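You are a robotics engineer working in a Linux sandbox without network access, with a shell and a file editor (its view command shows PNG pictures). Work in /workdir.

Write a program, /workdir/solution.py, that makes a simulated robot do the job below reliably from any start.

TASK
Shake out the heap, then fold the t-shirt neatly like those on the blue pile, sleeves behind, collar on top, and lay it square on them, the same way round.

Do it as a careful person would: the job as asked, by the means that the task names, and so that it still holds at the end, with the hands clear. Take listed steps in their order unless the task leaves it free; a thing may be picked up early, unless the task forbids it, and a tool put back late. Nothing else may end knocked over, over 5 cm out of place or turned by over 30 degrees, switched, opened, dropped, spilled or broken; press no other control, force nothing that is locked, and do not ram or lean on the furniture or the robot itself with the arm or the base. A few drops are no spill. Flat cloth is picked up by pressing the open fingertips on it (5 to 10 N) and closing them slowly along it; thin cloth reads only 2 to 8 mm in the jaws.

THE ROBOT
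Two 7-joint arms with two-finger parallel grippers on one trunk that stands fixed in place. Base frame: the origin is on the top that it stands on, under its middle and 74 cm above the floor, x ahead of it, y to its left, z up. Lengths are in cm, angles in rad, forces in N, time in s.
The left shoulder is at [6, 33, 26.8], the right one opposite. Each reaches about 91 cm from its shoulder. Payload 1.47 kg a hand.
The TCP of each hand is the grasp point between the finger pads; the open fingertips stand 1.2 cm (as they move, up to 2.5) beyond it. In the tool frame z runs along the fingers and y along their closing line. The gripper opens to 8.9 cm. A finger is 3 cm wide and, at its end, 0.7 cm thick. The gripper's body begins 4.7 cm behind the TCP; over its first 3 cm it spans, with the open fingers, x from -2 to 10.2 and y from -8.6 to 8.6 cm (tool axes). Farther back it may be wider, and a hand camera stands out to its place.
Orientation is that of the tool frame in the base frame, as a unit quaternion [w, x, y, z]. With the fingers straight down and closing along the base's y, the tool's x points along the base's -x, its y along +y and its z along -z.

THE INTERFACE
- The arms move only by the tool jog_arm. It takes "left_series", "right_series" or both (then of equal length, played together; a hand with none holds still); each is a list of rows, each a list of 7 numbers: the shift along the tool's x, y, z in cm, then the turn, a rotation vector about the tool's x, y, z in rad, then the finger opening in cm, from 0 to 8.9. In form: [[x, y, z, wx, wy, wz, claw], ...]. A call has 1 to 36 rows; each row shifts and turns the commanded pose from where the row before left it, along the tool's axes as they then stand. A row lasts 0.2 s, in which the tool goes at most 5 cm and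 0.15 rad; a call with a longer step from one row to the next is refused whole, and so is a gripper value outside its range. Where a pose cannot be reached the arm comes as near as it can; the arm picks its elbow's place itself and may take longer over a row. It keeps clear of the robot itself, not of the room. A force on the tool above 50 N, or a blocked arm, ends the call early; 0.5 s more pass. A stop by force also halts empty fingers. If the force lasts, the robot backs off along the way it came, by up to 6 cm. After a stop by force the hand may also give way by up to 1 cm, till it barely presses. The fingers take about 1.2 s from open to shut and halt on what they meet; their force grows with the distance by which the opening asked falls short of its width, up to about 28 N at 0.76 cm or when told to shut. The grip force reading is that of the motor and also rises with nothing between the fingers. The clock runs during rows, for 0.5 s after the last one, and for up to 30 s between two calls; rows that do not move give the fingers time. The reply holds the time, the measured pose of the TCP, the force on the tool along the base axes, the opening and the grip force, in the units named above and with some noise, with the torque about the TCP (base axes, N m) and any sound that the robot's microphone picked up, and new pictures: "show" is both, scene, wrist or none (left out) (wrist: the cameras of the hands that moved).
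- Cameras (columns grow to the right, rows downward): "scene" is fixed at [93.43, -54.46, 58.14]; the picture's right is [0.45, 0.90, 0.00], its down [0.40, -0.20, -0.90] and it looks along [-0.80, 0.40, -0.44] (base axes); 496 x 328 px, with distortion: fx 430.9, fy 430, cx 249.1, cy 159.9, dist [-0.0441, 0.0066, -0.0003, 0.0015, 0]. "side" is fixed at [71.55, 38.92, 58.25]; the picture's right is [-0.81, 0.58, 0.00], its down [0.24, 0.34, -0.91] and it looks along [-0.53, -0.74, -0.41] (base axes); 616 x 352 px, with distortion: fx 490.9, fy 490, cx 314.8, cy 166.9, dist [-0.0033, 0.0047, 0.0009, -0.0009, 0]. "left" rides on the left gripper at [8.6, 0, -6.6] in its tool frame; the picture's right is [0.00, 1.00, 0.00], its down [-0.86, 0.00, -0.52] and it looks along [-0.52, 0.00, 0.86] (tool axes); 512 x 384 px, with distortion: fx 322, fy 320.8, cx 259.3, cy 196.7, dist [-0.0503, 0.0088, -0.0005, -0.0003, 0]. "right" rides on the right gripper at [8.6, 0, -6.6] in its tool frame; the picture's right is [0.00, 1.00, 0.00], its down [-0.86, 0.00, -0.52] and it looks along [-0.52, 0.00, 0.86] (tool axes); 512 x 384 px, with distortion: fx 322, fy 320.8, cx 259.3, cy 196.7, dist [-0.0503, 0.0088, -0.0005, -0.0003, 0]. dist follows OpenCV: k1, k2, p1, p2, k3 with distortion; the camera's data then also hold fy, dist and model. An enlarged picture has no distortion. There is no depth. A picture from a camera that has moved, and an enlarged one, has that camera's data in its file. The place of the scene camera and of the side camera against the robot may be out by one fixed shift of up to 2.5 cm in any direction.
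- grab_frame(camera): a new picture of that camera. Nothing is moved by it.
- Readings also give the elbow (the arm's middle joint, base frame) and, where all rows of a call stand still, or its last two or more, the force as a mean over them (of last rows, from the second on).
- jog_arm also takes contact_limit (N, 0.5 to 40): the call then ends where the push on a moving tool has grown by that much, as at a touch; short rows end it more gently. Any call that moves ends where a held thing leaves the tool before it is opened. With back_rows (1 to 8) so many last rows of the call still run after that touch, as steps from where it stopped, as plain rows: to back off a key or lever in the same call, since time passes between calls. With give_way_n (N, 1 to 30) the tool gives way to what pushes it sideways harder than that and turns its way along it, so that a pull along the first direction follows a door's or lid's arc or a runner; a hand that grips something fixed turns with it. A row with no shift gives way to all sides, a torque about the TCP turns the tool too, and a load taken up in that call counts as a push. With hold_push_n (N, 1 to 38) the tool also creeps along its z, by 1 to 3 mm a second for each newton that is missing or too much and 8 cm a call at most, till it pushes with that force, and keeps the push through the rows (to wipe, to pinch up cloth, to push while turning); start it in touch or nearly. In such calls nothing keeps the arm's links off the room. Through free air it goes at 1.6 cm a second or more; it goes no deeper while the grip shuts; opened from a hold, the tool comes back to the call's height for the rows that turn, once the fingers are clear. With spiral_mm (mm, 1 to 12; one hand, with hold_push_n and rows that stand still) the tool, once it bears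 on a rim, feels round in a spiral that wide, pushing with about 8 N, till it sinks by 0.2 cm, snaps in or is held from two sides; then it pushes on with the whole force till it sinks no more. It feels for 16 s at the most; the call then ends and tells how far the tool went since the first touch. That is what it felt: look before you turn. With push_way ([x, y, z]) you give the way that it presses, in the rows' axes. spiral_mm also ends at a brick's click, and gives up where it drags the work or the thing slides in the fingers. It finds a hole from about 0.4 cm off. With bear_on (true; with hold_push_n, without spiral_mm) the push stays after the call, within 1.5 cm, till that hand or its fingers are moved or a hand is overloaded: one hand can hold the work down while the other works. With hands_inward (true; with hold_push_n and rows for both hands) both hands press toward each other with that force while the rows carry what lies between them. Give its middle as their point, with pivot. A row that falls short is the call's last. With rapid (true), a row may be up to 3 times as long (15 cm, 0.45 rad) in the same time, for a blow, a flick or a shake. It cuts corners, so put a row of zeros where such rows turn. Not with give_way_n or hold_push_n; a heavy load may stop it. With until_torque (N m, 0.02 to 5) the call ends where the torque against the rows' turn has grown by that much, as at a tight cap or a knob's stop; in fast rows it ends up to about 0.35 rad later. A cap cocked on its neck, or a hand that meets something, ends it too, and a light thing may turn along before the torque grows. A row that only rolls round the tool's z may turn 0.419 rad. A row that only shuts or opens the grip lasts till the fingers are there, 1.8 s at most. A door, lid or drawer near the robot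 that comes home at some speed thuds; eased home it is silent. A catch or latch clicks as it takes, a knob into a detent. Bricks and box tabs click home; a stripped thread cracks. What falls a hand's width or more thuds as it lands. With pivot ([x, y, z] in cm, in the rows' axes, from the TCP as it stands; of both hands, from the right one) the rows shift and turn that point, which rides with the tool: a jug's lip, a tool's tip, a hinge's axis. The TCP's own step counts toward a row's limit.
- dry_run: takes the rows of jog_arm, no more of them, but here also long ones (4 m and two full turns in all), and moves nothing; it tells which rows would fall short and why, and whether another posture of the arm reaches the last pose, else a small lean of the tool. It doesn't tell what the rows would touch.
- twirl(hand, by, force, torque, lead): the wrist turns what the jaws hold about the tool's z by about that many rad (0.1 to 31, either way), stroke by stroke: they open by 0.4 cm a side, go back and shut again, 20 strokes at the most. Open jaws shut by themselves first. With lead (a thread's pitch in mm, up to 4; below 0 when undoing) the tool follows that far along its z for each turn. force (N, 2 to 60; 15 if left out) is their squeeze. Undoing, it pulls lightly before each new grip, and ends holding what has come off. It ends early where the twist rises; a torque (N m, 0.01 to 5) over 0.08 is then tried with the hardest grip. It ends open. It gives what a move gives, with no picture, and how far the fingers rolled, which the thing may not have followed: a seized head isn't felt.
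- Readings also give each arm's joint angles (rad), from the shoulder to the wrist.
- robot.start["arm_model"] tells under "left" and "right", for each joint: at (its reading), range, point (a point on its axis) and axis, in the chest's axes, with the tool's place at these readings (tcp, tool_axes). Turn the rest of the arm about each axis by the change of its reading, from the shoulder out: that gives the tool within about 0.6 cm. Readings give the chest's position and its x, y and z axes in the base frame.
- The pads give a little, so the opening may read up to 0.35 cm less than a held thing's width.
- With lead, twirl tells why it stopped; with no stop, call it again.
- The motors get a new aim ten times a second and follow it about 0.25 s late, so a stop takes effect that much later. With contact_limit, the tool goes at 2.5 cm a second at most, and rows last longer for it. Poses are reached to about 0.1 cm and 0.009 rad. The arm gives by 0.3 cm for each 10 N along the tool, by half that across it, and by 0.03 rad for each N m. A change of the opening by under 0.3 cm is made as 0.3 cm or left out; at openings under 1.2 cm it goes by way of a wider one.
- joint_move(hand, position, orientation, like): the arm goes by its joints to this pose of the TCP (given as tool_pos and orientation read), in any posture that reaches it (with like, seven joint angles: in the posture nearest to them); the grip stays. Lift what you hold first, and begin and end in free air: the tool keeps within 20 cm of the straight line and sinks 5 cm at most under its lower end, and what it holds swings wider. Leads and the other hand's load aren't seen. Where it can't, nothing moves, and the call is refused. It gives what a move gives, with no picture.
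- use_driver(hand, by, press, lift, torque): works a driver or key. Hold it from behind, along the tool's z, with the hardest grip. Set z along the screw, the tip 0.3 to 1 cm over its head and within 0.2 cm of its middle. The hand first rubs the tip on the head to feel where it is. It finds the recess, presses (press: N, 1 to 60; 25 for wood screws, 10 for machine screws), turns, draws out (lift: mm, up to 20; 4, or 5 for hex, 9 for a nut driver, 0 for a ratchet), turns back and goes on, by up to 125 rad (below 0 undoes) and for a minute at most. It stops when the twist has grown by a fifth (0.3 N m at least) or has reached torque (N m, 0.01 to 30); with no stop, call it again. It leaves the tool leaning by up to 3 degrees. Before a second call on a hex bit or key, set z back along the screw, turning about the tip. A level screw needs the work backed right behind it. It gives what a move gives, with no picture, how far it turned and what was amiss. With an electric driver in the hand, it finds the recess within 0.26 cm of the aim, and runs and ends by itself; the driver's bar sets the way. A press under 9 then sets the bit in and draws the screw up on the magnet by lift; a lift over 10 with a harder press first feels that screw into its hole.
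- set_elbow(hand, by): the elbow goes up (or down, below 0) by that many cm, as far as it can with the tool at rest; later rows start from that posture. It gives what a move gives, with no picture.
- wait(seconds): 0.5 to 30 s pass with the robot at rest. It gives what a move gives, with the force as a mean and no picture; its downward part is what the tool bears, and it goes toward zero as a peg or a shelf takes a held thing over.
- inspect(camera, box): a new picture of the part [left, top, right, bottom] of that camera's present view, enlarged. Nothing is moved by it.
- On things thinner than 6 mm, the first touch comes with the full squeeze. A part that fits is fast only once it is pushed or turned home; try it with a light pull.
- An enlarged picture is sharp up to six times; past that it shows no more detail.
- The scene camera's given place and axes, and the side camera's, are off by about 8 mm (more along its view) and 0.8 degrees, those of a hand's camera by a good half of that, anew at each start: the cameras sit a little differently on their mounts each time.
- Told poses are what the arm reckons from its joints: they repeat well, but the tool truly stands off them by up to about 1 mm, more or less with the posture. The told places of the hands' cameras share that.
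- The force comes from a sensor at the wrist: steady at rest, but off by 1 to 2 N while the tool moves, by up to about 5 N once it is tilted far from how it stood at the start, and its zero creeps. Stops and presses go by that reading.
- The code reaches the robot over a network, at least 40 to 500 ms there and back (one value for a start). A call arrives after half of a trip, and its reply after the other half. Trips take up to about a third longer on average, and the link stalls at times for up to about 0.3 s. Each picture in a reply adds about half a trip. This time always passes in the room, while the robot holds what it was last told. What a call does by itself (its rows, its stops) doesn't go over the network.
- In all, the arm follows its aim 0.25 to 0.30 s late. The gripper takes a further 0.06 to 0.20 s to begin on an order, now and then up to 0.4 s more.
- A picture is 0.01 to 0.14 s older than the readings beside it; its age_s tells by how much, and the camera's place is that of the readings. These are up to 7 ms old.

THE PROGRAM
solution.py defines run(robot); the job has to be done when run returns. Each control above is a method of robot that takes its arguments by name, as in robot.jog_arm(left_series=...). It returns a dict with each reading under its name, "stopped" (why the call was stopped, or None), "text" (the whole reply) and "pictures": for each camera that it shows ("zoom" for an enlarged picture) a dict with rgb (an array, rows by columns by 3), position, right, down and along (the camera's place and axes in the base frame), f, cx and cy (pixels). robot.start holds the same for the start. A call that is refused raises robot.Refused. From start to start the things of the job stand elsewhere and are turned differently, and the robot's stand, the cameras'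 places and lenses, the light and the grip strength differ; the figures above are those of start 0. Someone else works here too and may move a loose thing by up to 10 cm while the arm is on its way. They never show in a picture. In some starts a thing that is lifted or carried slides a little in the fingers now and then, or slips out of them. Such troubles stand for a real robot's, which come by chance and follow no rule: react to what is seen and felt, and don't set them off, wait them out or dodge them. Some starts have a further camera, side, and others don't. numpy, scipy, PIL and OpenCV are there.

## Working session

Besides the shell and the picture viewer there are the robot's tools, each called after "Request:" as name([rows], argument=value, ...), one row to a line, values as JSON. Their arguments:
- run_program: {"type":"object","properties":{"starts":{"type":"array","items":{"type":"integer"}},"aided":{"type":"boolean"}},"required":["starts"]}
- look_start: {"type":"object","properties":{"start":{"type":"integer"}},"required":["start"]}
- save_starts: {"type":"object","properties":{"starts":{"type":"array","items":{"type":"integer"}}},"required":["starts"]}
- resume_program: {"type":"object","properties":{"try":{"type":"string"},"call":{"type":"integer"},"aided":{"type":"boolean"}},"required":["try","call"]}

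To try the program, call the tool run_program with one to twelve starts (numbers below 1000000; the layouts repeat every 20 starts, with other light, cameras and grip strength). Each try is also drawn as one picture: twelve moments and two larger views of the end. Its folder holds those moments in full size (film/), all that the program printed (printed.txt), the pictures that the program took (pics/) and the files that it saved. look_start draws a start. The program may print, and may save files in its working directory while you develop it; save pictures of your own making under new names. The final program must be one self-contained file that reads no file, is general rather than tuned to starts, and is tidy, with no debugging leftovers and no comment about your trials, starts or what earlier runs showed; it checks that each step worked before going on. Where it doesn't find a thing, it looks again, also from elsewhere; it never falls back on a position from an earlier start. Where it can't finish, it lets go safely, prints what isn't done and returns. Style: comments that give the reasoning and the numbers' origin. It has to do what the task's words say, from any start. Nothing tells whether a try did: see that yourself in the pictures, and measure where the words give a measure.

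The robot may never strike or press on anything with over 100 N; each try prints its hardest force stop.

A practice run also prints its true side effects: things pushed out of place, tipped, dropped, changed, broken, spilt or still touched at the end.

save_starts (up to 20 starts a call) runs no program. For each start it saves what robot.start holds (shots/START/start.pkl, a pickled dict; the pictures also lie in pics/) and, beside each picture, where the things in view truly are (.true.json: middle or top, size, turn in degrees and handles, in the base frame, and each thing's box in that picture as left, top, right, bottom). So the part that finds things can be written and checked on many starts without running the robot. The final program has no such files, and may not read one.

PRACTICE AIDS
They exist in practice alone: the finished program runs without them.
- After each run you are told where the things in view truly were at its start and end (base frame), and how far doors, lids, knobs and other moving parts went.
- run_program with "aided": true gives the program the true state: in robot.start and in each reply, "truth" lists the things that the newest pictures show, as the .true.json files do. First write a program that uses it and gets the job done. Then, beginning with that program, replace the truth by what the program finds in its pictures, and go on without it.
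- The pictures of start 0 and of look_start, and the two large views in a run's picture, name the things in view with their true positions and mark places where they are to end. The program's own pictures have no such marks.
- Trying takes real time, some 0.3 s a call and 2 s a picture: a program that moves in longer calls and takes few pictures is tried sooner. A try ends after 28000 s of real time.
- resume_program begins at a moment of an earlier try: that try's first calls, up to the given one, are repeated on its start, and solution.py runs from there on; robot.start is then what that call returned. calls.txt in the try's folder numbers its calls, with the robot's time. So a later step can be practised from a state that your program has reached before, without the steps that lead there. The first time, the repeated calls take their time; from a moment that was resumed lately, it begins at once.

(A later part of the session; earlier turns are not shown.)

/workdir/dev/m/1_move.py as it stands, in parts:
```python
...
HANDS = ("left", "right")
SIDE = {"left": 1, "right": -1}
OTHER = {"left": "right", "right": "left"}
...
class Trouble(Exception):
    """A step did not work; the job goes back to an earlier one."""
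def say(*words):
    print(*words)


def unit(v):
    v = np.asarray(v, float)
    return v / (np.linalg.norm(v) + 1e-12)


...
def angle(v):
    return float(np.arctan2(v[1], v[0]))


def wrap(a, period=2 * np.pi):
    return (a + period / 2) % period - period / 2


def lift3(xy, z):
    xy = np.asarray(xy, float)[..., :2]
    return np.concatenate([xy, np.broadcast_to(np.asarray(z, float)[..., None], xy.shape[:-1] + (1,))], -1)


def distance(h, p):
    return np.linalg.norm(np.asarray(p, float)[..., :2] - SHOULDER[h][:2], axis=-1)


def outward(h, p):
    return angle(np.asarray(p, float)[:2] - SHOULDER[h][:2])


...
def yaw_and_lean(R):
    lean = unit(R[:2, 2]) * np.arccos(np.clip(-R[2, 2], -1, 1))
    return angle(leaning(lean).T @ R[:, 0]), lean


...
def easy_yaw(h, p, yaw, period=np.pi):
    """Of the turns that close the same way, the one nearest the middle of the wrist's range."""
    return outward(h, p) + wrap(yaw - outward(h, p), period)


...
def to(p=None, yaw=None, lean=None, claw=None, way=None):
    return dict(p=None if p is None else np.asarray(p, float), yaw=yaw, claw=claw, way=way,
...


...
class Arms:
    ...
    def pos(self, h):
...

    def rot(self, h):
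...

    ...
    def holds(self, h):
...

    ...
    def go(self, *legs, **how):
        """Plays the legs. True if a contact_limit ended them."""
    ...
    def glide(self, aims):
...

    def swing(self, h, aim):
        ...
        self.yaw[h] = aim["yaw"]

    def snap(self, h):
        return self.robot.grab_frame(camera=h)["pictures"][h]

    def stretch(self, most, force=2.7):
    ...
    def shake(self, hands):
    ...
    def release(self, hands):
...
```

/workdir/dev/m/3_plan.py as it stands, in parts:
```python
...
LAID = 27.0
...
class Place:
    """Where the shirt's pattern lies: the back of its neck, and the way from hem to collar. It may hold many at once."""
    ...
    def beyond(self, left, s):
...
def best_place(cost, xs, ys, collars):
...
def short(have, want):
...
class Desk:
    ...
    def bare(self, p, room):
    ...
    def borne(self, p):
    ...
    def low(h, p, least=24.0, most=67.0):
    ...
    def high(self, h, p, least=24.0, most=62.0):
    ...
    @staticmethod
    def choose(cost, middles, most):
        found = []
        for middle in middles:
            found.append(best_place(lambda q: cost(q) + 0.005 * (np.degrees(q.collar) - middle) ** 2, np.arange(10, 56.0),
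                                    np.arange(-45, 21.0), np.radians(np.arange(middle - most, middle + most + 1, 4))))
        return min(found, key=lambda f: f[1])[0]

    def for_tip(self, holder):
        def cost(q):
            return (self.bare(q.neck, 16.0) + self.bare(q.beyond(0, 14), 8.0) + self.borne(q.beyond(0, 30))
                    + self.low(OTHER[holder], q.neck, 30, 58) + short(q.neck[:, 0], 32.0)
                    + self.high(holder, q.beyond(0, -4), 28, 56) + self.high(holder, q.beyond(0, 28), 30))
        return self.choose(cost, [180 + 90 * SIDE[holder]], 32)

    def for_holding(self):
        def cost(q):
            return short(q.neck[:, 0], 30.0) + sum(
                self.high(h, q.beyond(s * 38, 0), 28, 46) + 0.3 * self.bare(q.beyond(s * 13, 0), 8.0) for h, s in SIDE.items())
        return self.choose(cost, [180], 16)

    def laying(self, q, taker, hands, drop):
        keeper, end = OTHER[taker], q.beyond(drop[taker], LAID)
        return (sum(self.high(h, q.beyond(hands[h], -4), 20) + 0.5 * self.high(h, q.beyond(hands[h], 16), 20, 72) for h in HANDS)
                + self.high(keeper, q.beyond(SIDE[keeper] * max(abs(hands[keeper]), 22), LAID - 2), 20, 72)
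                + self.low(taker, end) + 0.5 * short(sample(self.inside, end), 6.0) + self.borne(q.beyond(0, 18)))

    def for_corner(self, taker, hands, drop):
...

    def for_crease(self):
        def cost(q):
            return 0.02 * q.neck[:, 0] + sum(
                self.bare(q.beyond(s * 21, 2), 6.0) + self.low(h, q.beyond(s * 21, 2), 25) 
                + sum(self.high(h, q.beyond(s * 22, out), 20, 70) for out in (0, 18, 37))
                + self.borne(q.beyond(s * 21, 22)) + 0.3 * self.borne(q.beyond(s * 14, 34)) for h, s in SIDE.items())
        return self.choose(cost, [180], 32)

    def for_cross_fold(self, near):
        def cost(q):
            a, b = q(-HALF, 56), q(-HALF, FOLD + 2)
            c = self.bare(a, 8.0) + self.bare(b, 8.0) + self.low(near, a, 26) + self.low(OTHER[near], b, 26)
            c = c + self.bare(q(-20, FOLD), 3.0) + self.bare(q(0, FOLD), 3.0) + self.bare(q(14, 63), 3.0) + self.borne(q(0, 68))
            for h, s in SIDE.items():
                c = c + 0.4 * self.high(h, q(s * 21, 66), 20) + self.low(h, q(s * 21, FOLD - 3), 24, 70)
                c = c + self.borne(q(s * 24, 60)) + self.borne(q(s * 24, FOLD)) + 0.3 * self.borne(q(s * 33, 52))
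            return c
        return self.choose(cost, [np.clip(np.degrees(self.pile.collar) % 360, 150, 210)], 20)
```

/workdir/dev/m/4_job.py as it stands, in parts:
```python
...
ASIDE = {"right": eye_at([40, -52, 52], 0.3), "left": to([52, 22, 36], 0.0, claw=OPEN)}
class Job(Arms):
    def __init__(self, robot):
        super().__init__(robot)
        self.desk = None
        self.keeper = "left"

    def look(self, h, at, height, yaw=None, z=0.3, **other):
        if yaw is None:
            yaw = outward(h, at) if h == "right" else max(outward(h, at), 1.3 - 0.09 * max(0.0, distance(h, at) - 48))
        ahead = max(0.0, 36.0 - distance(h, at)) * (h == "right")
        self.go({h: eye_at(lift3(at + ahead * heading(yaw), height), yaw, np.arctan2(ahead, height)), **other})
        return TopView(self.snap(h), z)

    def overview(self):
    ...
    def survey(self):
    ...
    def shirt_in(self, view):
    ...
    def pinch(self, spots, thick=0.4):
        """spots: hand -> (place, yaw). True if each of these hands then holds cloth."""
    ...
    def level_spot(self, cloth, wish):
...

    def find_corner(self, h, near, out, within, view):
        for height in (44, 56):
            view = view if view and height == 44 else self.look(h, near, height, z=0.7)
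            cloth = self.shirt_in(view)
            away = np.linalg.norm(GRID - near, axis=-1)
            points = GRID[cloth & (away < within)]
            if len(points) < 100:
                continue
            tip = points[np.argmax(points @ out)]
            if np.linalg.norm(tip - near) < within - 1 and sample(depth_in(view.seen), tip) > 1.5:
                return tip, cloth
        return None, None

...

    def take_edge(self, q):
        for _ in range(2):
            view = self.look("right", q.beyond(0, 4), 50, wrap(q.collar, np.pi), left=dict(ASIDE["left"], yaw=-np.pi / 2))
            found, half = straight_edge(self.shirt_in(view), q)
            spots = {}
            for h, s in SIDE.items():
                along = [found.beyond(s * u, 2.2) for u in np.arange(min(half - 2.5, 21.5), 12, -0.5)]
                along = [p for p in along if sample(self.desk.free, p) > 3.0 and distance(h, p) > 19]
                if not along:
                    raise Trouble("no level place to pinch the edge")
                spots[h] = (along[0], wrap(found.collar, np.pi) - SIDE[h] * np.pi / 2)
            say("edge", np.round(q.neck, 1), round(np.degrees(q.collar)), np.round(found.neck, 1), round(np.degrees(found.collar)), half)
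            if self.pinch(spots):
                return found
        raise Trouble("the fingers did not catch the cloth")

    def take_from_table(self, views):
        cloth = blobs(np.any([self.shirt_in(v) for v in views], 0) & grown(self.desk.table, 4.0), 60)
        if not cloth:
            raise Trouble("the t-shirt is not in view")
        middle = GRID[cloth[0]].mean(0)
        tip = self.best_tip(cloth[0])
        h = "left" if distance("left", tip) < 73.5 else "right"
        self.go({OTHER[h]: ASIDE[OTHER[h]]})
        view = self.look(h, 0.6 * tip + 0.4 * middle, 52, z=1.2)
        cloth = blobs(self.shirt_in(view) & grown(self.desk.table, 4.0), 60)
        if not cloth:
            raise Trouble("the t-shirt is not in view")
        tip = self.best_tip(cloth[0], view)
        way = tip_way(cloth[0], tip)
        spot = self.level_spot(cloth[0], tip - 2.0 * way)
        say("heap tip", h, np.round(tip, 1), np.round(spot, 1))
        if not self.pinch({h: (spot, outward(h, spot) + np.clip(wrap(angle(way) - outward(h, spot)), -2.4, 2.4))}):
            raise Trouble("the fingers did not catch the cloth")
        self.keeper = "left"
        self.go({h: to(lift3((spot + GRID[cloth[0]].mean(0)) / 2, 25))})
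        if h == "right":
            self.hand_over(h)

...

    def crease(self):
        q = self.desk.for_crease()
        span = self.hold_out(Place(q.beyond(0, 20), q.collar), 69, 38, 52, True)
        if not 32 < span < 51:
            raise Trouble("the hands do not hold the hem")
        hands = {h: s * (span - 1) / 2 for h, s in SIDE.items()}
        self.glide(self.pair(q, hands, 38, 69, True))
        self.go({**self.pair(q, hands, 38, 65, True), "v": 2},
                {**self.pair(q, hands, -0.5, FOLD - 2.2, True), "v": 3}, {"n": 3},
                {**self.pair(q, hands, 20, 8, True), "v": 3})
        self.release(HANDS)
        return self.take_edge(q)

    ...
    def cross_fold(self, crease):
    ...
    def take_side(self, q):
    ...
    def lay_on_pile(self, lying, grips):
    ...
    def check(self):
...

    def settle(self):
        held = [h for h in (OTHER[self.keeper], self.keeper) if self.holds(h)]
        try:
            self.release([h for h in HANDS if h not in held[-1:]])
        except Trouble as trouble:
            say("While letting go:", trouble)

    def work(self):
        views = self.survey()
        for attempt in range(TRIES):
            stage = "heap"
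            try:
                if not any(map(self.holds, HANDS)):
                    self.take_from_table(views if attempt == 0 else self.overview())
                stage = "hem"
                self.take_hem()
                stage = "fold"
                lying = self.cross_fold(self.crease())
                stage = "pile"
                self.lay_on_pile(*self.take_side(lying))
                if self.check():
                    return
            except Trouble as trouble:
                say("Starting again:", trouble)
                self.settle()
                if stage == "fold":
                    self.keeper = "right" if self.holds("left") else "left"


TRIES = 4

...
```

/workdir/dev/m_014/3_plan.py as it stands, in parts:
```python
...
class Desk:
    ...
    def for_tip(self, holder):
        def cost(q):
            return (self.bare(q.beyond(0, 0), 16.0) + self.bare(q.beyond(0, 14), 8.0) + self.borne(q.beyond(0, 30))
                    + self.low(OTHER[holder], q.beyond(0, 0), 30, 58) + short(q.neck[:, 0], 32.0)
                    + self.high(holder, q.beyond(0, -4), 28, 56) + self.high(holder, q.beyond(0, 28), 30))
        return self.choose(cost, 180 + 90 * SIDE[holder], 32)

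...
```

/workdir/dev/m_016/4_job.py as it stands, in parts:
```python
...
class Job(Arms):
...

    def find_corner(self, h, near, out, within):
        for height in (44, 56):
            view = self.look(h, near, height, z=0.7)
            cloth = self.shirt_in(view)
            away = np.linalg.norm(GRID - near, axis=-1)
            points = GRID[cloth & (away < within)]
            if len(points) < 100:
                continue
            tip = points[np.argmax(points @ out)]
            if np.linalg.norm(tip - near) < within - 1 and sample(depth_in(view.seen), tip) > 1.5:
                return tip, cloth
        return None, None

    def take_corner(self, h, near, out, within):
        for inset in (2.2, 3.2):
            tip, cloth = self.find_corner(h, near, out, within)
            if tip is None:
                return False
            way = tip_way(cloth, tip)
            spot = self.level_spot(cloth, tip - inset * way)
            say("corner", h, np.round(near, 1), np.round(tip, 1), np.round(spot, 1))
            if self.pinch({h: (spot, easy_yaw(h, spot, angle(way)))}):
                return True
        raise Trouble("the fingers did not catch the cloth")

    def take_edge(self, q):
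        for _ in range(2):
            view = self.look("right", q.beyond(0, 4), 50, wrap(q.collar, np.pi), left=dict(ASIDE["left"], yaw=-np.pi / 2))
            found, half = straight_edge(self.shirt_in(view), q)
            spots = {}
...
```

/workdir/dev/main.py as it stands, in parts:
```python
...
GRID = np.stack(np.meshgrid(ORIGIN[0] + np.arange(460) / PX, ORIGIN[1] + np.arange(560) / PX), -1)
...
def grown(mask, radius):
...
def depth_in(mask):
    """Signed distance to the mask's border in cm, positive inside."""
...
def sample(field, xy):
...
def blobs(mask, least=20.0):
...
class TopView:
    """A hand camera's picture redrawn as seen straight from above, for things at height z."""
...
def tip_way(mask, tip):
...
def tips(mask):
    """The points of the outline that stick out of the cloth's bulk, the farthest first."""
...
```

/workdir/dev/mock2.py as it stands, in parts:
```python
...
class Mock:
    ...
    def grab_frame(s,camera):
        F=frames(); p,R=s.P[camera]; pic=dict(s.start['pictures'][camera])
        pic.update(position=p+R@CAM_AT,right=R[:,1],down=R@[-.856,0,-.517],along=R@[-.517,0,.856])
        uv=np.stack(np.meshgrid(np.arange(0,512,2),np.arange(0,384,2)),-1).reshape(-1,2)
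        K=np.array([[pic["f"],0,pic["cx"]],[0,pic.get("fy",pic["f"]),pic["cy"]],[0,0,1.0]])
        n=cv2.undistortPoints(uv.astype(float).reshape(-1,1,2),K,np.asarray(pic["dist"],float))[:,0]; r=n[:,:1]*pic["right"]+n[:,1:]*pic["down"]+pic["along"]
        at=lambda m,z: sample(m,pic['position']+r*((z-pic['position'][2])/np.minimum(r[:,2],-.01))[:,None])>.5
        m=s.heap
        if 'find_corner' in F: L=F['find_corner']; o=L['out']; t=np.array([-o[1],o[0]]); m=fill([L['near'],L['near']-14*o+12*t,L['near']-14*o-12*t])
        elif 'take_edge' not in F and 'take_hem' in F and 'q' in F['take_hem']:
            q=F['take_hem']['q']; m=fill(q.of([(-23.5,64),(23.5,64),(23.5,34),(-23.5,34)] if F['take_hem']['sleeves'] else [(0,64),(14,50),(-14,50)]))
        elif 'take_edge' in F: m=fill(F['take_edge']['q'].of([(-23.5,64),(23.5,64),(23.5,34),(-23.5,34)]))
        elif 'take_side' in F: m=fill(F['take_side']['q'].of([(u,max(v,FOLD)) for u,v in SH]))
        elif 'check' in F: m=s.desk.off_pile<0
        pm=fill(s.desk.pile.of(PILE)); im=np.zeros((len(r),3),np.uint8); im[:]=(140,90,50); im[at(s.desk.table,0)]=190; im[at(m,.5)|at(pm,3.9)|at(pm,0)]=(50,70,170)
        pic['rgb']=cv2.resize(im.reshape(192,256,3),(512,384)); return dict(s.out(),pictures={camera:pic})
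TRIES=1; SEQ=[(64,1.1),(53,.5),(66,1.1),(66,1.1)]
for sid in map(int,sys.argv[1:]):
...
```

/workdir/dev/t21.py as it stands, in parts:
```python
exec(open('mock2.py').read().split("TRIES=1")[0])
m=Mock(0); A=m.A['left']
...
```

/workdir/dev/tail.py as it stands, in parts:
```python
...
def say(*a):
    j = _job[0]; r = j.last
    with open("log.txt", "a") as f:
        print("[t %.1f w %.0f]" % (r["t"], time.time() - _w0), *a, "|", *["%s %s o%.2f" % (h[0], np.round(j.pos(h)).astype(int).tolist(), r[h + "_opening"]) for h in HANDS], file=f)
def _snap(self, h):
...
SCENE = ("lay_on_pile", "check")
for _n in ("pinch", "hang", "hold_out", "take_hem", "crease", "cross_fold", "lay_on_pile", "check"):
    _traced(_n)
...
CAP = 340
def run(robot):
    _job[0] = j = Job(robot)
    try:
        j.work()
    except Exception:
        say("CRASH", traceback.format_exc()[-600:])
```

```bash
cd /workdir/dev; cp -r m m_018; python3 - <<'E'
s=open('m/1_move.py').read()
s=s.replace('''    def snap(self, h):''','''    def untwist(self, h):
        if abs(self.last[h + "_joint angles"][2]) > 1.4:
            say("untwist", h)
            self.swing(h, to(self.pos(h), self.yaw[h], yaw_and_lean(self.rot(h))[1]))

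    def snap(self, h):''')
open('m/1_move.py','w').write(s)

s=open('m/3_plan.py').read()
a=s.index("    def laying(self"); b=s.index("    def for_crease(self):")
s=s[:a]+'''    def for_corner(self, taker, hands, ends):
        keeper = OTHER[taker]

        def cost(q):
            drop = q.beyond(ends[taker], LAID)
            return (self.bare(q.neck, 11.0) + self.bare(q.beyond(0, 8), 8.0) + short(sample(self.off_pile, q.neck), 12.0)
                    + sum(self.low(h, q.neck, 26, 62) + self.high(h, q.beyond(hands[h], -3), 20)
                          + 0.5 * self.high(h, q.beyond(hands[h], 16), 20, 72) for h in HANDS)
                    + self.high(keeper, q.beyond(ends[keeper], LAID - 2), 20, 72) + self.borne(q.beyond(0, 18))
                    + self.low(taker, drop) + 0.5 * short(sample(self.inside, drop), 6.0))
        return self.choose(cost, 180, 32)

'''+s[b:]
a=s.index("    def choose("); b=s.index("    def for_tip(")
s=s[:a]+'''    def choose(cost, middle, most):
        return best_place(lambda q: cost(q) + 0.005 * (np.degrees(q.collar) - middle) ** 2, np.arange(10, 56.0),
                          np.arange(-45, 21.0), np.radians(np.arange(middle - most, middle + most + 1, 4)))[0]

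'''+s[b:]
s=s.replace("[180 + 90 * SIDE[holder]]","180 + 90 * SIDE[holder]").replace("cost, [180]","cost, 180").replace("[np.clip(np.degrees(self.pile.collar) % 360, 150, 210)]","np.clip(np.degrees(self.pile.collar) % 360, 150, 210)")
open('m/3_plan.py','w').write(s)

s=open('m/4_job.py').read()
s=s.replace('''        self.keeper = "left"
        self.rounds = 0
''','')
s=s.replace('''        self.keeper = "left"

    def look''','''        self.square = {}

    def look''')
s=s.replace('''**other})
        return TopView(self.snap(h), z)''','''**other})
        self.untwist(h)
        return TopView(self.snap(h), z)''')
a=s.index("    def find_corner("); b=s.index("    def take_edge(")
s=s[:a]+'''    def find_corner(self, h, near, out, within):
        for height in (46, 56):
            view = self.look(h, near, height, z=0.7)
            cloth = self.shirt_in(view)
            points = GRID[cloth & (np.linalg.norm(GRID - near, axis=-1) < within)]
            if len(points) < 100:
                continue
            tip = points[np.argmax(points @ out)]
            if np.linalg.norm(tip - near) < within - 1 and sample(depth_in(view.seen), tip) > 1.5:
                return tip, cloth
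        return None, None

    def take_corner(self, h, near, out, within):
        for inset in (2.2, 3.2):
            tip, cloth = self.find_corner(h, near, out, within)
            if tip is None:
                return False
            way = tip_way(cloth, tip)
            spot = self.level_spot(cloth, tip - inset * way)
            if distance(OTHER[h], spot) < 24 or np.linalg.norm(spot - self.pos(OTHER[h])[:2]) < 16:
                return False
            turn = np.clip(wrap(SIDE[h] * np.pi / 2 - angle(way)), -1.8, 1.8)
            self.square[h] = easy_yaw(h, spot, angle(way) + turn / 2) + turn / 2
            say("corner", h, np.round(near, 1), np.round(tip, 1), np.round(spot, 1))
            if self.pinch({h: (spot, self.square[h] - turn)}):
                return True
        raise Trouble("the fingers did not catch the cloth")

'''+s[b:]
s=s.replace('''            if self.pinch(spots):
                return found''','''            if self.pinch(spots):
                self.square = {h: -s * np.pi / 2 for h, s in SIDE.items()}
                return found''')
a=s.index("    def take_from_table("); b=s.index("    def crease(self):")
s=s[:a]+'''    def take_from_table(self, views, first="right", wish=None):
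        cloth = blobs(np.any([self.shirt_in(v) for v in views], 0) & grown(self.desk.table, 4.0), 60)
        if not cloth:
            raise Trouble("the t-shirt is not in view")
        middle = GRID[cloth[0]].mean(0)
        h, tip = self.best_tip(cloth[0], (first, OTHER[first]), wish)
        self.go({OTHER[h]: ASIDE[OTHER[h]]})
        view = self.look(h, 0.6 * tip + 0.4 * middle, 52, z=1.2)
        cloth = blobs(self.shirt_in(view) & grown(self.desk.table, 4.0), 60)
        if not cloth:
            raise Trouble("the t-shirt is not in view")
        _, tip = self.best_tip(cloth[0], [h], wish, view)
        way = tip_way(cloth[0], tip)
        spot = self.level_spot(cloth[0], tip - 2.0 * way)
        say("heap tip", h, np.round(tip, 1), np.round(spot, 1))
        if not self.pinch({h: (spot, outward(h, spot) + np.clip(wrap(angle(way) - outward(h, spot)), -2.4, 2.4))}):
            raise Trouble("the fingers did not catch the cloth")
        self.go({h: to(lift3((spot + GRID[cloth[0]].mean(0)) / 2, 25))})

    def best_tip(self, cloth, hands, wish, view=None):
        found = tips(cloth)
        for tip in found if wish is None else sorted(found[:8], key=lambda tip: np.linalg.norm(tip - wish)):
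            spot = tip - 2.0 * tip_way(cloth, tip)
            if sample(self.desk.level, spot) > 1.5 and (view is None or sample(depth_in(view.seen), tip) > 1.5):
                for h in hands:
                    if self.desk.low(h, spot, 22, 72) < 4 and distance(OTHER[h], spot) > 24:
                        return h, tip
        raise Trouble("no part of the t-shirt lies where it can be pinched")

    def hang(self, h, at):
        here = self.pos(h)
        self.go({OTHER[h]: ASIDE[OTHER[h]], h: to(lift3((here[:2] + at) / 2, max(here[2], 55)), outward(h, at) - TWIST * (h == "right"))},
                {h: to(lift3(at, 88))})
        self.square[h] = outward(h, at) + wrap(self.yaw[h] - outward(h, at)) + wrap(np.pi / 2 - self.yaw[h], np.pi)
        self.shake([h])

    def pair(self, q, hands, s, z):
        return {h: to(lift3(q.beyond(u, s), z), self.square[h] + wrap(q.collar - np.pi), way=q.up) for h, u in hands.items()}

    def hold_out(self):
        self.go({h: to(lift3(self.pos(h), 20)) for h in HANDS if self.pos(h)[2] < 20},
                self.pair(self.desk.for_holding(), {h: 19 * s for h, s in SIDE.items()}, 0, 68))
        span = self.stretch(86)
        say("span %.1f" % span)
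        self.shake(HANDS)
        return span

    def take_lowest(self, h):
        q = self.desk.for_tip(h)
        self.hang(h, q.beyond(0, 4))
        self.go({h: to(lift3(q.beyond(0, -4), 82))})
        for s, z in ((28, 52), (36, 32)):
            self.go({h: to(lift3(q.beyond(0, s), z)), "v": 3.5})
            if self.take_corner(OTHER[h], q.beyond(0, s - 29), q.up, 19):
                return
        raise Trouble("the lowest corner is not in view")

    def regrasp(self, taker, span, first):
        keeper, s = OTHER[taker], -SIDE[taker]
        from_keeper, most, least, bias = (0.62 * span, 52, 35, -0.3) if first else (0.0, 56, 48, 0.7)
        hands = {keeper: s * from_keeper, taker: s * (from_keeper + 1 - span)}
        ends = {keeper: s * max(from_keeper, 10), taker: 0 if first else -s * 22}
        q = self.desk.for_corner(taker, hands, ends)
        steep = (most - least) / 3.5
        self.glide(self.pair(q, hands, -steep, max(most + 4, 64 * (not first))))
        self.go({**self.pair(q, hands, -steep, most + 1), "v": 3}, {**self.pair(q, hands, 0, least + 1), "v": 3},
                {**self.pair(q, hands, 16, least - 14), "v": 3.5},
                {**self.pair(q, ends, LAID - 2, max(least - 23, 18)), taker: self.pair(q, ends, LAID, 11)[taker], "v": 3.5})
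        self.release([taker])
        if not self.take_corner(taker, q.beyond(-s * 3, 2), unit(q.beyond(s * bias, -1) - q.neck), 24):
            raise Trouble("no corner came to lie apart")

    def take_hem(self):
        taker = "right" if self.holds("left") else "left"
        self.take_lowest(OTHER[taker])
        for step in range(6):
            span = self.hold_out()
            if step >= 2 and 40 < span < 48.5:
                return span
            self.regrasp(taker, span, step == 0)
            taker = OTHER[taker]
        raise Trouble("the two corners of the hem were not caught")

'''+s[b:]
s=s.replace('''    def crease(self):
        q = self.desk.for_crease()
        span = self.hold_out(Place(q.beyond(0, 20), q.collar), 69, 38, 52, True)
        if not 32 < span < 51:
            raise Trouble("the hands do not hold the hem")
''','''    def crease(self, span):
        q = self.desk.for_crease()
''')
import re
s=re.sub(r"(self\.pair\([^\n]*?), True\)",r"\1)",s)
s=re.sub(r"(self\.pair\([^\n]*?), True\)",r"\1)",s)
a=s.index("    def settle(self):")
s=s[:a]+'''    def settle(self):
        held = [h for h in HANDS if self.holds(h)]
        try:
            self.release([h for h in HANDS if h not in held[-1:]])
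            for h in HANDS:
                self.untwist(h)
        except Trouble as trouble:
            say("While letting go:", trouble)

    def work(self):
        views = self.survey()
        for attempt in range(TRIES):
            try:
                if not any(map(self.holds, HANDS)):
                    self.take_from_table(views if attempt == 0 else self.overview())
                self.lay_on_pile(*self.take_side(self.cross_fold(self.crease(self.take_hem()))))
                if self.check():
                    return
            except Trouble as trouble:
                say("Starting again:", trouble)
                self.settle()


TRIES = 4
TWIST = 0.0


def run(robot):
    Job(robot).work()
'''
open('m/4_job.py','w').write(s)
s=open('tail.py').read()
s=s.replace('''"%s %s o%.2f" % (h[0], np.round(j.pos(h)).astype(int).tolist(), r[h + "_opening"]) for h in HANDS], file=f)''','''"%s %s o%.2f" % (h[0], np.round(j.pos(h)).astype(int).tolist(), r[h + "_opening"]) for h in HANDS], "q3", *[round(r[h + "_joint angles"][2], 1) for h in HANDS], [l[:150] for l in r.get("text", "").split("\\n") if "out of reach" in l or "clear" in l] if "Start" in str(a[0]) else "", file=f)''')
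s=s.replace('''say("CRASH", traceback.format_exc()[-600:])''','''say("CRASH", "cap" if j.last["t"] > CAP else traceback.format_exc()[-500:])''')
s=s.replace('("pinch", "hang", "hold_out", "take_hem",','("take_hem",')
open('tail.py','w').write(s)
s=open('mock2.py').read()
a=s.index("        elif 'take_edge' not in F"); b=s.index("        elif 'take_edge' in F")
s=s[:a]+s[b:]
s=s.replace("SEQ=[(64,1.1),(53,.5),(66,1.1),(66,1.1)]","SEQ=[(64,1.1),(53,.5),(53,1.1),(45,1.1)]")
open('mock2.py','w').write(s)
E
grep -n "True)" m/4_job.py; ./mk tail.py; python3 mock2.py 9 17 2 12 5 14 19| grep -v "pan 1[456]" | grep -v "lay_on_pile.*gap 1[234]" | cut -c1-130
```

```text
9
   42 19 take_hem/regrasp/glide/call ik 0.0 0.0 pan 8 gap 41 pole 21 dq 0.17 j7 2.1 [50 31 64] [ 22 -14  64]
   45 26 take_hem/regrasp/take_corner/find_corner/look/call ik 0.0 0 pan 34 gap 15 pole 11 dq 0.15 j7 2.3 [ 25 -17  36] [ 40 -37  
   46 13 take_hem/regrasp/take_corner/pinch/call ik 0.0 0 pan 28 gap 19 pole 13 dq 0.15 j7 2.2 [ 30 -14   8] [ 40 -37  25]Traceback (most recent call last):
  File "/workdir/dev/mock2.py", line 73, in <module>
    print(sid); m=Mock(sid); run(m); print('   calls',m.n,'t %.0f'%m.t)
                             ~~~^^^
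  File "<string>", line 836, in run
  File "<string>", line 823, in work
  File "<string>", line 747, in cross_fold
  File "<string>", line 223, in stretch
  File "<string>", line 182, in go
  File "<string>", line 200, in call
  File "/workdir/dev/mock2.py", line 44, in jog_arm
    if 'stretch' in F and np.linalg.norm(s.P['left'][0]-s.P['right'][0])>{86:SEQ[s.k][0],52:45}.get(F['stretch']['most'],42.5): why='as much as was asked'; s.k+=F['stretch']['most']==86; break
                                                                             ~~~^^^^^
IndexError: list index out of range
```

```bash
cd /workdir/dev; ls; wc -l m/*.py tail.py mock2.py; cat m/1_move.py
```

```text
acts.py
armk.py
base.py
c1.py
c2.py
dbg.py
e1.py
e2.py
e3.py
e4.py
e5.py
e6.py
e7.py
e8.py
e9.py
h1.py
h2.py
ids.py
kin.py
m
m_014
m_016
m_018
main.py
maps.py
mk
mock.py
mock2.py
old
p1.py
p2.py
pv.py
see.py
sn.py
t1.py
t10.py
t2.py
t20.py
t21.py
t3.py
t4.py
t5.py
t6.py
t7.py
t8.py
t9.py
tail.py
  235 m/1_move.py
  109 m/2_see.py
  176 m/3_plan.py
  316 m/4_job.py
   42 tail.py
   73 mock2.py
  951 total
import numpy as np
import cv2
from scipy import ndimage
from scipy.spatial.transform import Rotation

HANDS = ("left", "right")
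SIDE = {"left": 1, "right": -1}
OTHER = {"left": "right", "right": "left"}
SHOULDER = {"left": np.array([6.0, 33.0, 26.8]), "right": np.array([6.0, -33.0, 26.8])}
ELBOW_UP = [0.3, -0.2, 0.0, 1.6, 0.0, 1.3, 0.0]
UP = np.array([0.0, 0.0, 1.0])
OPEN = 8.9
CAM_AT = np.array([8.6, 0.0, -6.6])
CAM_TILT = np.arctan2(0.52, 0.86)


class Trouble(Exception):
    """A step did not work; the job goes back to an earlier one."""


def say(*words):
    print(*words)


def unit(v):
    v = np.asarray(v, float)
    return v / (np.linalg.norm(v) + 1e-12)


def heading(a):
    return np.stack([np.cos(a), np.sin(a)], -1)


def angle(v):
    return float(np.arctan2(v[1], v[0]))


def wrap(a, period=2 * np.pi):
    return (a + period / 2) % period - period / 2


def lift3(xy, z):
    xy = np.asarray(xy, float)[..., :2]
    return np.concatenate([xy, np.broadcast_to(np.asarray(z, float)[..., None], xy.shape[:-1] + (1,))], -1)


def distance(h, p):
    return np.linalg.norm(np.asarray(p, float)[..., :2] - SHOULDER[h][:2], axis=-1)


def outward(h, p):
    return angle(np.asarray(p, float)[:2] - SHOULDER[h][:2])


def leaning(lean):
    return Rotation.from_rotvec([lean[1], -lean[0], 0.0]).as_matrix()


def hand_frame(yaw, lean):
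    """Fingers down with the camera on the side yaw, then raised toward the level vector lean by its length."""
    c, s = np.cos(yaw), np.sin(yaw)
    return leaning(lean) @ np.array([[c, s, 0], [s, -c, 0], [0, 0, -1.0]])


def yaw_and_lean(R):
    lean = unit(R[:2, 2]) * np.arccos(np.clip(-R[2, 2], -1, 1))
    return angle(leaning(lean).T @ R[:, 0]), lean


def reaching(h, p, lean, way=None):
    """The lean, with as much more (outward, or along way) as brings the wrist within the arm's length."""
    out = heading(outward(h, p))
    way = out if way is None else unit(out + 2 * (out @ way) * way)
    leans = lean + np.arange(0, 2.4, 0.01)[:, None] * way
    turns = Rotation.from_rotvec(np.c_[leans[:, 1], -leans[:, 0], np.zeros(len(leans))])
    far = np.linalg.norm(p + turns.apply(24.7 * UP - 7.6 * lift3(out, 0.0)) - SHOULDER[h], axis=1)
    return leans[np.argmax(far <= max(61.0, far.min()))]


def tucked(h, p):
    """A lamp leans over the left shoulder. Near it, fingers that point back keep the wrist out and the elbow in front."""
    lean = np.clip((46 - distance(h, p)) / 24, 0, 0.7) * np.clip((p[2] - 12) / 20, 0, 1) * (h == "left")
    return -lean * heading(outward(h, p))


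def easy_yaw(h, p, yaw, period=np.pi):
    """Of the turns that close the same way, the one nearest the middle of the wrist's range."""
    return outward(h, p) + wrap(yaw - outward(h, p), period)


def tip_reach(opening):
    return 1.2 + np.sqrt(5.5 ** 2 - (3.55 - (OPEN - opening) / 2) ** 2) - 4.2


def to(p=None, yaw=None, lean=None, claw=None, way=None):
    return dict(p=None if p is None else np.asarray(p, float), yaw=yaw, claw=claw, way=way,
                lean=None if lean is None else np.asarray(lean, float))


def eye_at(eye, yaw, back=0.0):
    lean = (CAM_TILT - back) * heading(yaw)
    return to(np.asarray(eye, float) - hand_frame(yaw, lean) @ CAM_AT, yaw, lean, OPEN)


class Arms:
    def __init__(self, robot):
        self.robot = robot
        self.last = robot.start
        self.claw = {h: 0.0 if self.last[h + "_opening"] < 2.0 else min(OPEN, self.last[h + "_opening"]) for h in HANDS}
        self.yaw = {h: easy_yaw(h, self.pos(h), yaw_and_lean(self.rot(h))[0], 2 * np.pi) for h in HANDS}

    def pos(self, h):
        return np.array(self.last[h + "_tool_pos"], float)

    def rot(self, h):
        w, x, y, z = self.last[h + "_orientation"]
        return Rotation.from_quat([x, y, z, w]).as_matrix()

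    def span(self):
        return float(np.linalg.norm(self.pos("left") - self.pos("right")))

    def holds(self, h):
        return self.claw[h] == 0.0 and self.last[h + "_opening"] > 0.1

    def tracks(self, legs):
        """Poses row by row through the legs. A leg maps hands to aims; "v" is its cm a row, "n" its least rows."""
        hands = [h for h in HANDS if any(h in leg for leg in legs)]
        now = {}
        for h in hands:
            yaw, lean = yaw_and_lean(self.rot(h))
            now[h] = to(self.pos(h), self.yaw[h] + wrap(yaw - self.yaw[h]), lean, self.claw[h])
        tracks = {h: [(self.pos(h), self.rot(h), self.claw[h], now[h]["yaw"])] for h in hands}
        for leg in legs:
            goal = {}
            for h in hands:
                aim = leg.get(h, to())
                goal[h] = {k: now[h][k] if v is None else v for k, v in aim.items()}
                goal[h]["free"] = aim["p"] is not None and aim["lean"] is None
                if goal[h]["free"]:
                    goal[h]["lean"] = tucked(h, aim["p"])
            v = leg.get("v", 4.5) * (2 / np.pi if "calm" in leg else 1)
            n = max([leg.get("n", 1)] + [int(np.ceil(np.linalg.norm(goal[h]["p"] - now[h]["p"]) / v - 1e-6)) for h in hands])
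            while True:
                part, turn = {}, 0.0
                for h in hands:
                    a, b = now[h], goal[h]
                    part[h], last = [], tracks[h][-1][1]
                    steps = np.arange(1, n + 1) / n
                    for k in (1 - np.cos(np.pi * steps)) / 2 if "calm" in leg else steps:
                        p, yaw = (a[key] + k * (b[key] - a[key]) for key in ("p", "yaw"))
                        lean = a["lean"] + (k * (2 - k) if b["free"] else k) * (b["lean"] - a["lean"])
                        if b["free"] or np.any(a["p"] != b["p"]):
                            lean = reaching(h, p, lean, b["way"])
                        R = hand_frame(yaw, lean)
                        turn = max(turn, Rotation.from_matrix(last.T @ R).magnitude())
                        part[h].append((p, R, b["claw"], yaw))
                        last = R
                if turn < (0.4 if v > 5 else 0.135) or n > 80:
                    break
                n += 1 + n // 10
            for h in hands:
                tracks[h] += part[h]
                now[h] = to(goal[h]["p"], goal[h]["yaw"], yaw_and_lean(part[h][-1][1])[1], goal[h]["claw"])
        return {h: t[1:] for h, t in tracks.items()}

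    def go(self, *legs, **how):
        """Plays the legs. True if a contact_limit ended them."""
        tracks = self.tracks(legs)
        held = [h for h in HANDS if self.holds(h)]
        most = 3 if how.get("rapid") else 1
        for i in range(0, len(next(iter(tracks.values()))), 36):
            series = {}
            for h, track in tracks.items():
                p, R, rows = self.pos(h), self.rot(h), []
                for p1, R1, self.claw[h], self.yaw[h] in track[i:i + 36]:
                    shift, turn = R.T @ (p1 - p), Rotation.from_matrix(R.T @ R1).as_rotvec()
                    shift = shift / max(1, np.linalg.norm(shift) / (4.98 * most))
                    turn = turn / max(1, np.linalg.norm(turn) / (0.149 * most))
                    rows.append([*shift, *turn, self.claw[h]])
                    p, R = p + R @ shift, R @ Rotation.from_rotvec(turn).as_matrix()
                series[h + "_series"] = np.round(rows, 4).tolist()
            self.call(self.robot.jog_arm, **series, **how)
            why = self.last["stopped"] or ""
            if why:
                for h in tracks:
                    self.yaw[h] = easy_yaw(h, self.pos(h), yaw_and_lean(self.rot(h))[0], 2 * np.pi)
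            if "left the tool" in why or any(self.claw[h] == 0.0 and not self.holds(h) for h in held):
                raise Trouble("the cloth slipped out of the fingers")
            if "as much as was asked" in why:
                return True
            if why:
                raise Trouble(why)
        for h, track in tracks.items():
            if "hold_push_n" not in how and np.linalg.norm(track[-1][0] - self.pos(h)) > 3.0:
                raise Trouble("the %s arm fell short of its aim" % h)
        return False

    def call(self, control, **arguments):
        try:
            self.last = control(**arguments)
        except self.robot.Refused as refusal:
            raise Trouble(str(refusal)) from None

    def glide(self, aims):
        self.go({**aims, "calm": True, "n": 13}, {"n": 2})

    def swing(self, h, aim):
        x, y, z, w = Rotation.from_matrix(hand_frame(aim["yaw"], aim["lean"])).as_quat()
        self.call(self.robot.joint_move, hand=h, position=aim["p"].tolist(),
                  orientation=[float(w), float(x), float(y), float(z)], like=ELBOW_UP)
        self.yaw[h] = aim["yaw"]

    def untwist(self, h):
        if abs(self.last[h + "_joint angles"][2]) > 1.4:
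            say("untwist", h)
            self.swing(h, to(self.pos(h), self.yaw[h], yaw_and_lean(self.rot(h))[1]))

    def snap(self, h):
        return self.robot.grab_frame(camera=h)["pictures"][h]

    def stretch(self, most, force=2.7):
        d = unit(self.pos("left") - self.pos("right")) * (most - self.span()) / 2
        self.go({**{h: to(self.pos(h) + SIDE[h] * d) for h in HANDS}, "v": 0.5}, contact_limit=force)
        return self.span()

    def shake(self, hands):
        here = {h: (self.pos(h), yaw_and_lean(self.rot(h))[1]) for h in hands}
        legs = []
        for shift in (-12 * UP, 0.0, -12 * UP, 0.0):
            legs += [{**{h: to(p + shift, lean=lean) for h, (p, lean) in here.items()}, "v": 14}, {"n": 1}]
        self.go(*legs, rapid=True)

    def release(self, hands):
        self.go({h: to(claw=4.0) for h in hands},
                {**{h: to(self.pos(h) + max(4.0, min(12.0, 60 - self.pos(h)[2])) * UP) for h in hands}, "v": 3.5})
```

```bash
cd /workdir/dev; cat m/2_see.py
```

```text
PX = 4.0
ORIGIN = np.array([-20.0, -70.0])
GRID = np.stack(np.meshgrid(ORIGIN[0] + np.arange(460) / PX, ORIGIN[1] + np.arange(560) / PX), -1)


def project(pic, P):
    d = np.asarray(P, float) - pic["position"]
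    depth = np.maximum(d @ pic["along"], 1e-3)
    x, y = np.clip(d @ pic["right"] / depth, -1.6, 1.6), np.clip(d @ pic["down"] / depth, -1.6, 1.6)
    k1, k2, p1, p2, k3 = pic.get("dist", np.zeros(5))
    r2 = x * x + y * y
    g = 1 + r2 * (k1 + r2 * (k2 + r2 * k3))
    return np.stack([pic["cx"] + pic["f"] * (x * g + 2 * p1 * x * y + p2 * (r2 + 2 * x * x)),
                     pic["cy"] + pic.get("fy", pic["f"]) * (y * g + p1 * (r2 + 2 * y * y) + 2 * p2 * x * y)], -1)


def disc(radius):
    n = 2 * int(round(radius * PX)) + 1
    return cv2.getStructuringElement(cv2.MORPH_ELLIPSE, (n, n))


def opened(mask, radius):
    return cv2.morphologyEx(mask.astype(np.uint8), cv2.MORPH_OPEN, disc(radius)) > 0


def grown(mask, radius):
    return cv2.dilate(mask.astype(np.uint8), disc(radius)) > 0


def depth_in(mask):
    """Signed distance to the mask's border in cm, positive inside."""
    m = mask.astype(np.uint8)
    return (cv2.distanceTransform(m, cv2.DIST_L2, 5) - cv2.distanceTransform(1 - m, cv2.DIST_L2, 5)) / PX


def sample(field, xy):
    ij = (np.asarray(xy, float)[..., :2] - ORIGIN) * PX
    values = ndimage.map_coordinates(field.astype(np.float32), ij.reshape(-1, 2).T[::-1], order=1, mode="nearest")
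    return values.reshape(ij.shape[:-1])


def blobs(mask, least=20.0):
    n, lab, stats, _ = cv2.connectedComponentsWithStats(mask.astype(np.uint8))
    order = sorted(range(1, n), key=lambda i: -stats[i, 4])
    return [ndimage.binary_fill_holes(lab == i) for i in order if stats[i, 4] >= least * PX * PX]


def outline(mask):
    found, _ = cv2.findContours(mask.astype(np.uint8), cv2.RETR_EXTERNAL, cv2.CHAIN_APPROX_NONE)
    return max(found, key=cv2.contourArea)[:, 0] / PX + ORIGIN


def hull(points):
    mask = np.zeros(GRID.shape[:2], np.uint8)
    corners = cv2.convexHull(np.asarray(points, np.float32))[:, 0]
    cv2.fillPoly(mask, [np.round((corners - ORIGIN) * PX * 16).astype(np.int32)], 1, shift=4)
    return mask > 0


class TopView:
    """A hand camera's picture redrawn as seen straight from above, for things at height z."""

    def __init__(self, pic, z):
        self.pic, self.z = pic, z
        rgb = pic["rgb"]
        c = cv2.GaussianBlur(rgb.astype(np.float32), (0, 0), 0.7)
        clear = np.ones(rgb.shape[:2], np.uint8)
        for side in (1, -1):
            box = np.array([(x, side * y, z) for x in (-1.5, 1.5) for y in (4.45, 7.0) for z in (-3.5, 1.2)]) - CAM_AT
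            ahead = box @ [-np.sin(CAM_TILT), 0, np.cos(CAM_TILT)]
            below = box @ [-np.cos(CAM_TILT), 0, -np.sin(CAM_TILT)]
            finger = np.c_[pic["cx"] + pic["f"] * box[:, 1] / ahead, pic["cy"] + pic["f"] * below / ahead]
            cv2.fillConvexPoly(clear, cv2.convexHull(finger.astype(np.int32)), 0)
        clear = cv2.erode(clear, np.ones((29, 29), np.uint8))
        uv = project(pic, lift3(GRID, z)).astype(np.float32)
        self.rgb, self.tint, clear = (cv2.remap(im, uv[..., 0], uv[..., 1], cv2.INTER_LINEAR) for im in
                                      (rgb, (c[..., 2] - c[..., 0]) / (c.sum(-1) + 30), clear.astype(np.float32)))
        self.seen = clear > 0.99
        self.blue = (self.tint > 0.11) & self.seen

    def shown_at(self, xy, z):
        """Where a point at another height appears in this view."""
        eye = self.pic["position"]
        return eye[:2] + (xy - eye[:2]) * (eye[2] - self.z) / (eye[2] - z)


def table_top(views):
    """The table: pale and colourless, or covered with blue cloth, where the floor is brown."""
    pale = np.any([v.seen & ((v.tint > -0.085) & (v.rgb.max(-1) > 110) | v.blue) for v in views], 0)
    floor = np.any([v.seen & (v.tint < -0.11) for v in views], 0)
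    tops = blobs(opened(pale & ~floor, 1.5), 1000)
    if not tops:
        raise Trouble("the table is not in view")
    return hull(outline(tops[0]))


def tip_way(mask, tip):
    return unit(tip - GRID[mask & (np.linalg.norm(GRID - tip, axis=-1) < 6)].mean(0))


def tips(mask):
    """The points of the outline that stick out of the cloth's bulk, the farthest first."""
    bulk = opened(mask, min(6.0, 0.7 * depth_in(mask).max()))
    edge = outline(mask)
    out = -sample(depth_in(bulk), edge)
    peaks = np.flatnonzero(out == ndimage.maximum_filter1d(out, int(12 * PX), mode="wrap"))
    return edge[peaks[np.argsort(-out[peaks])]]
```

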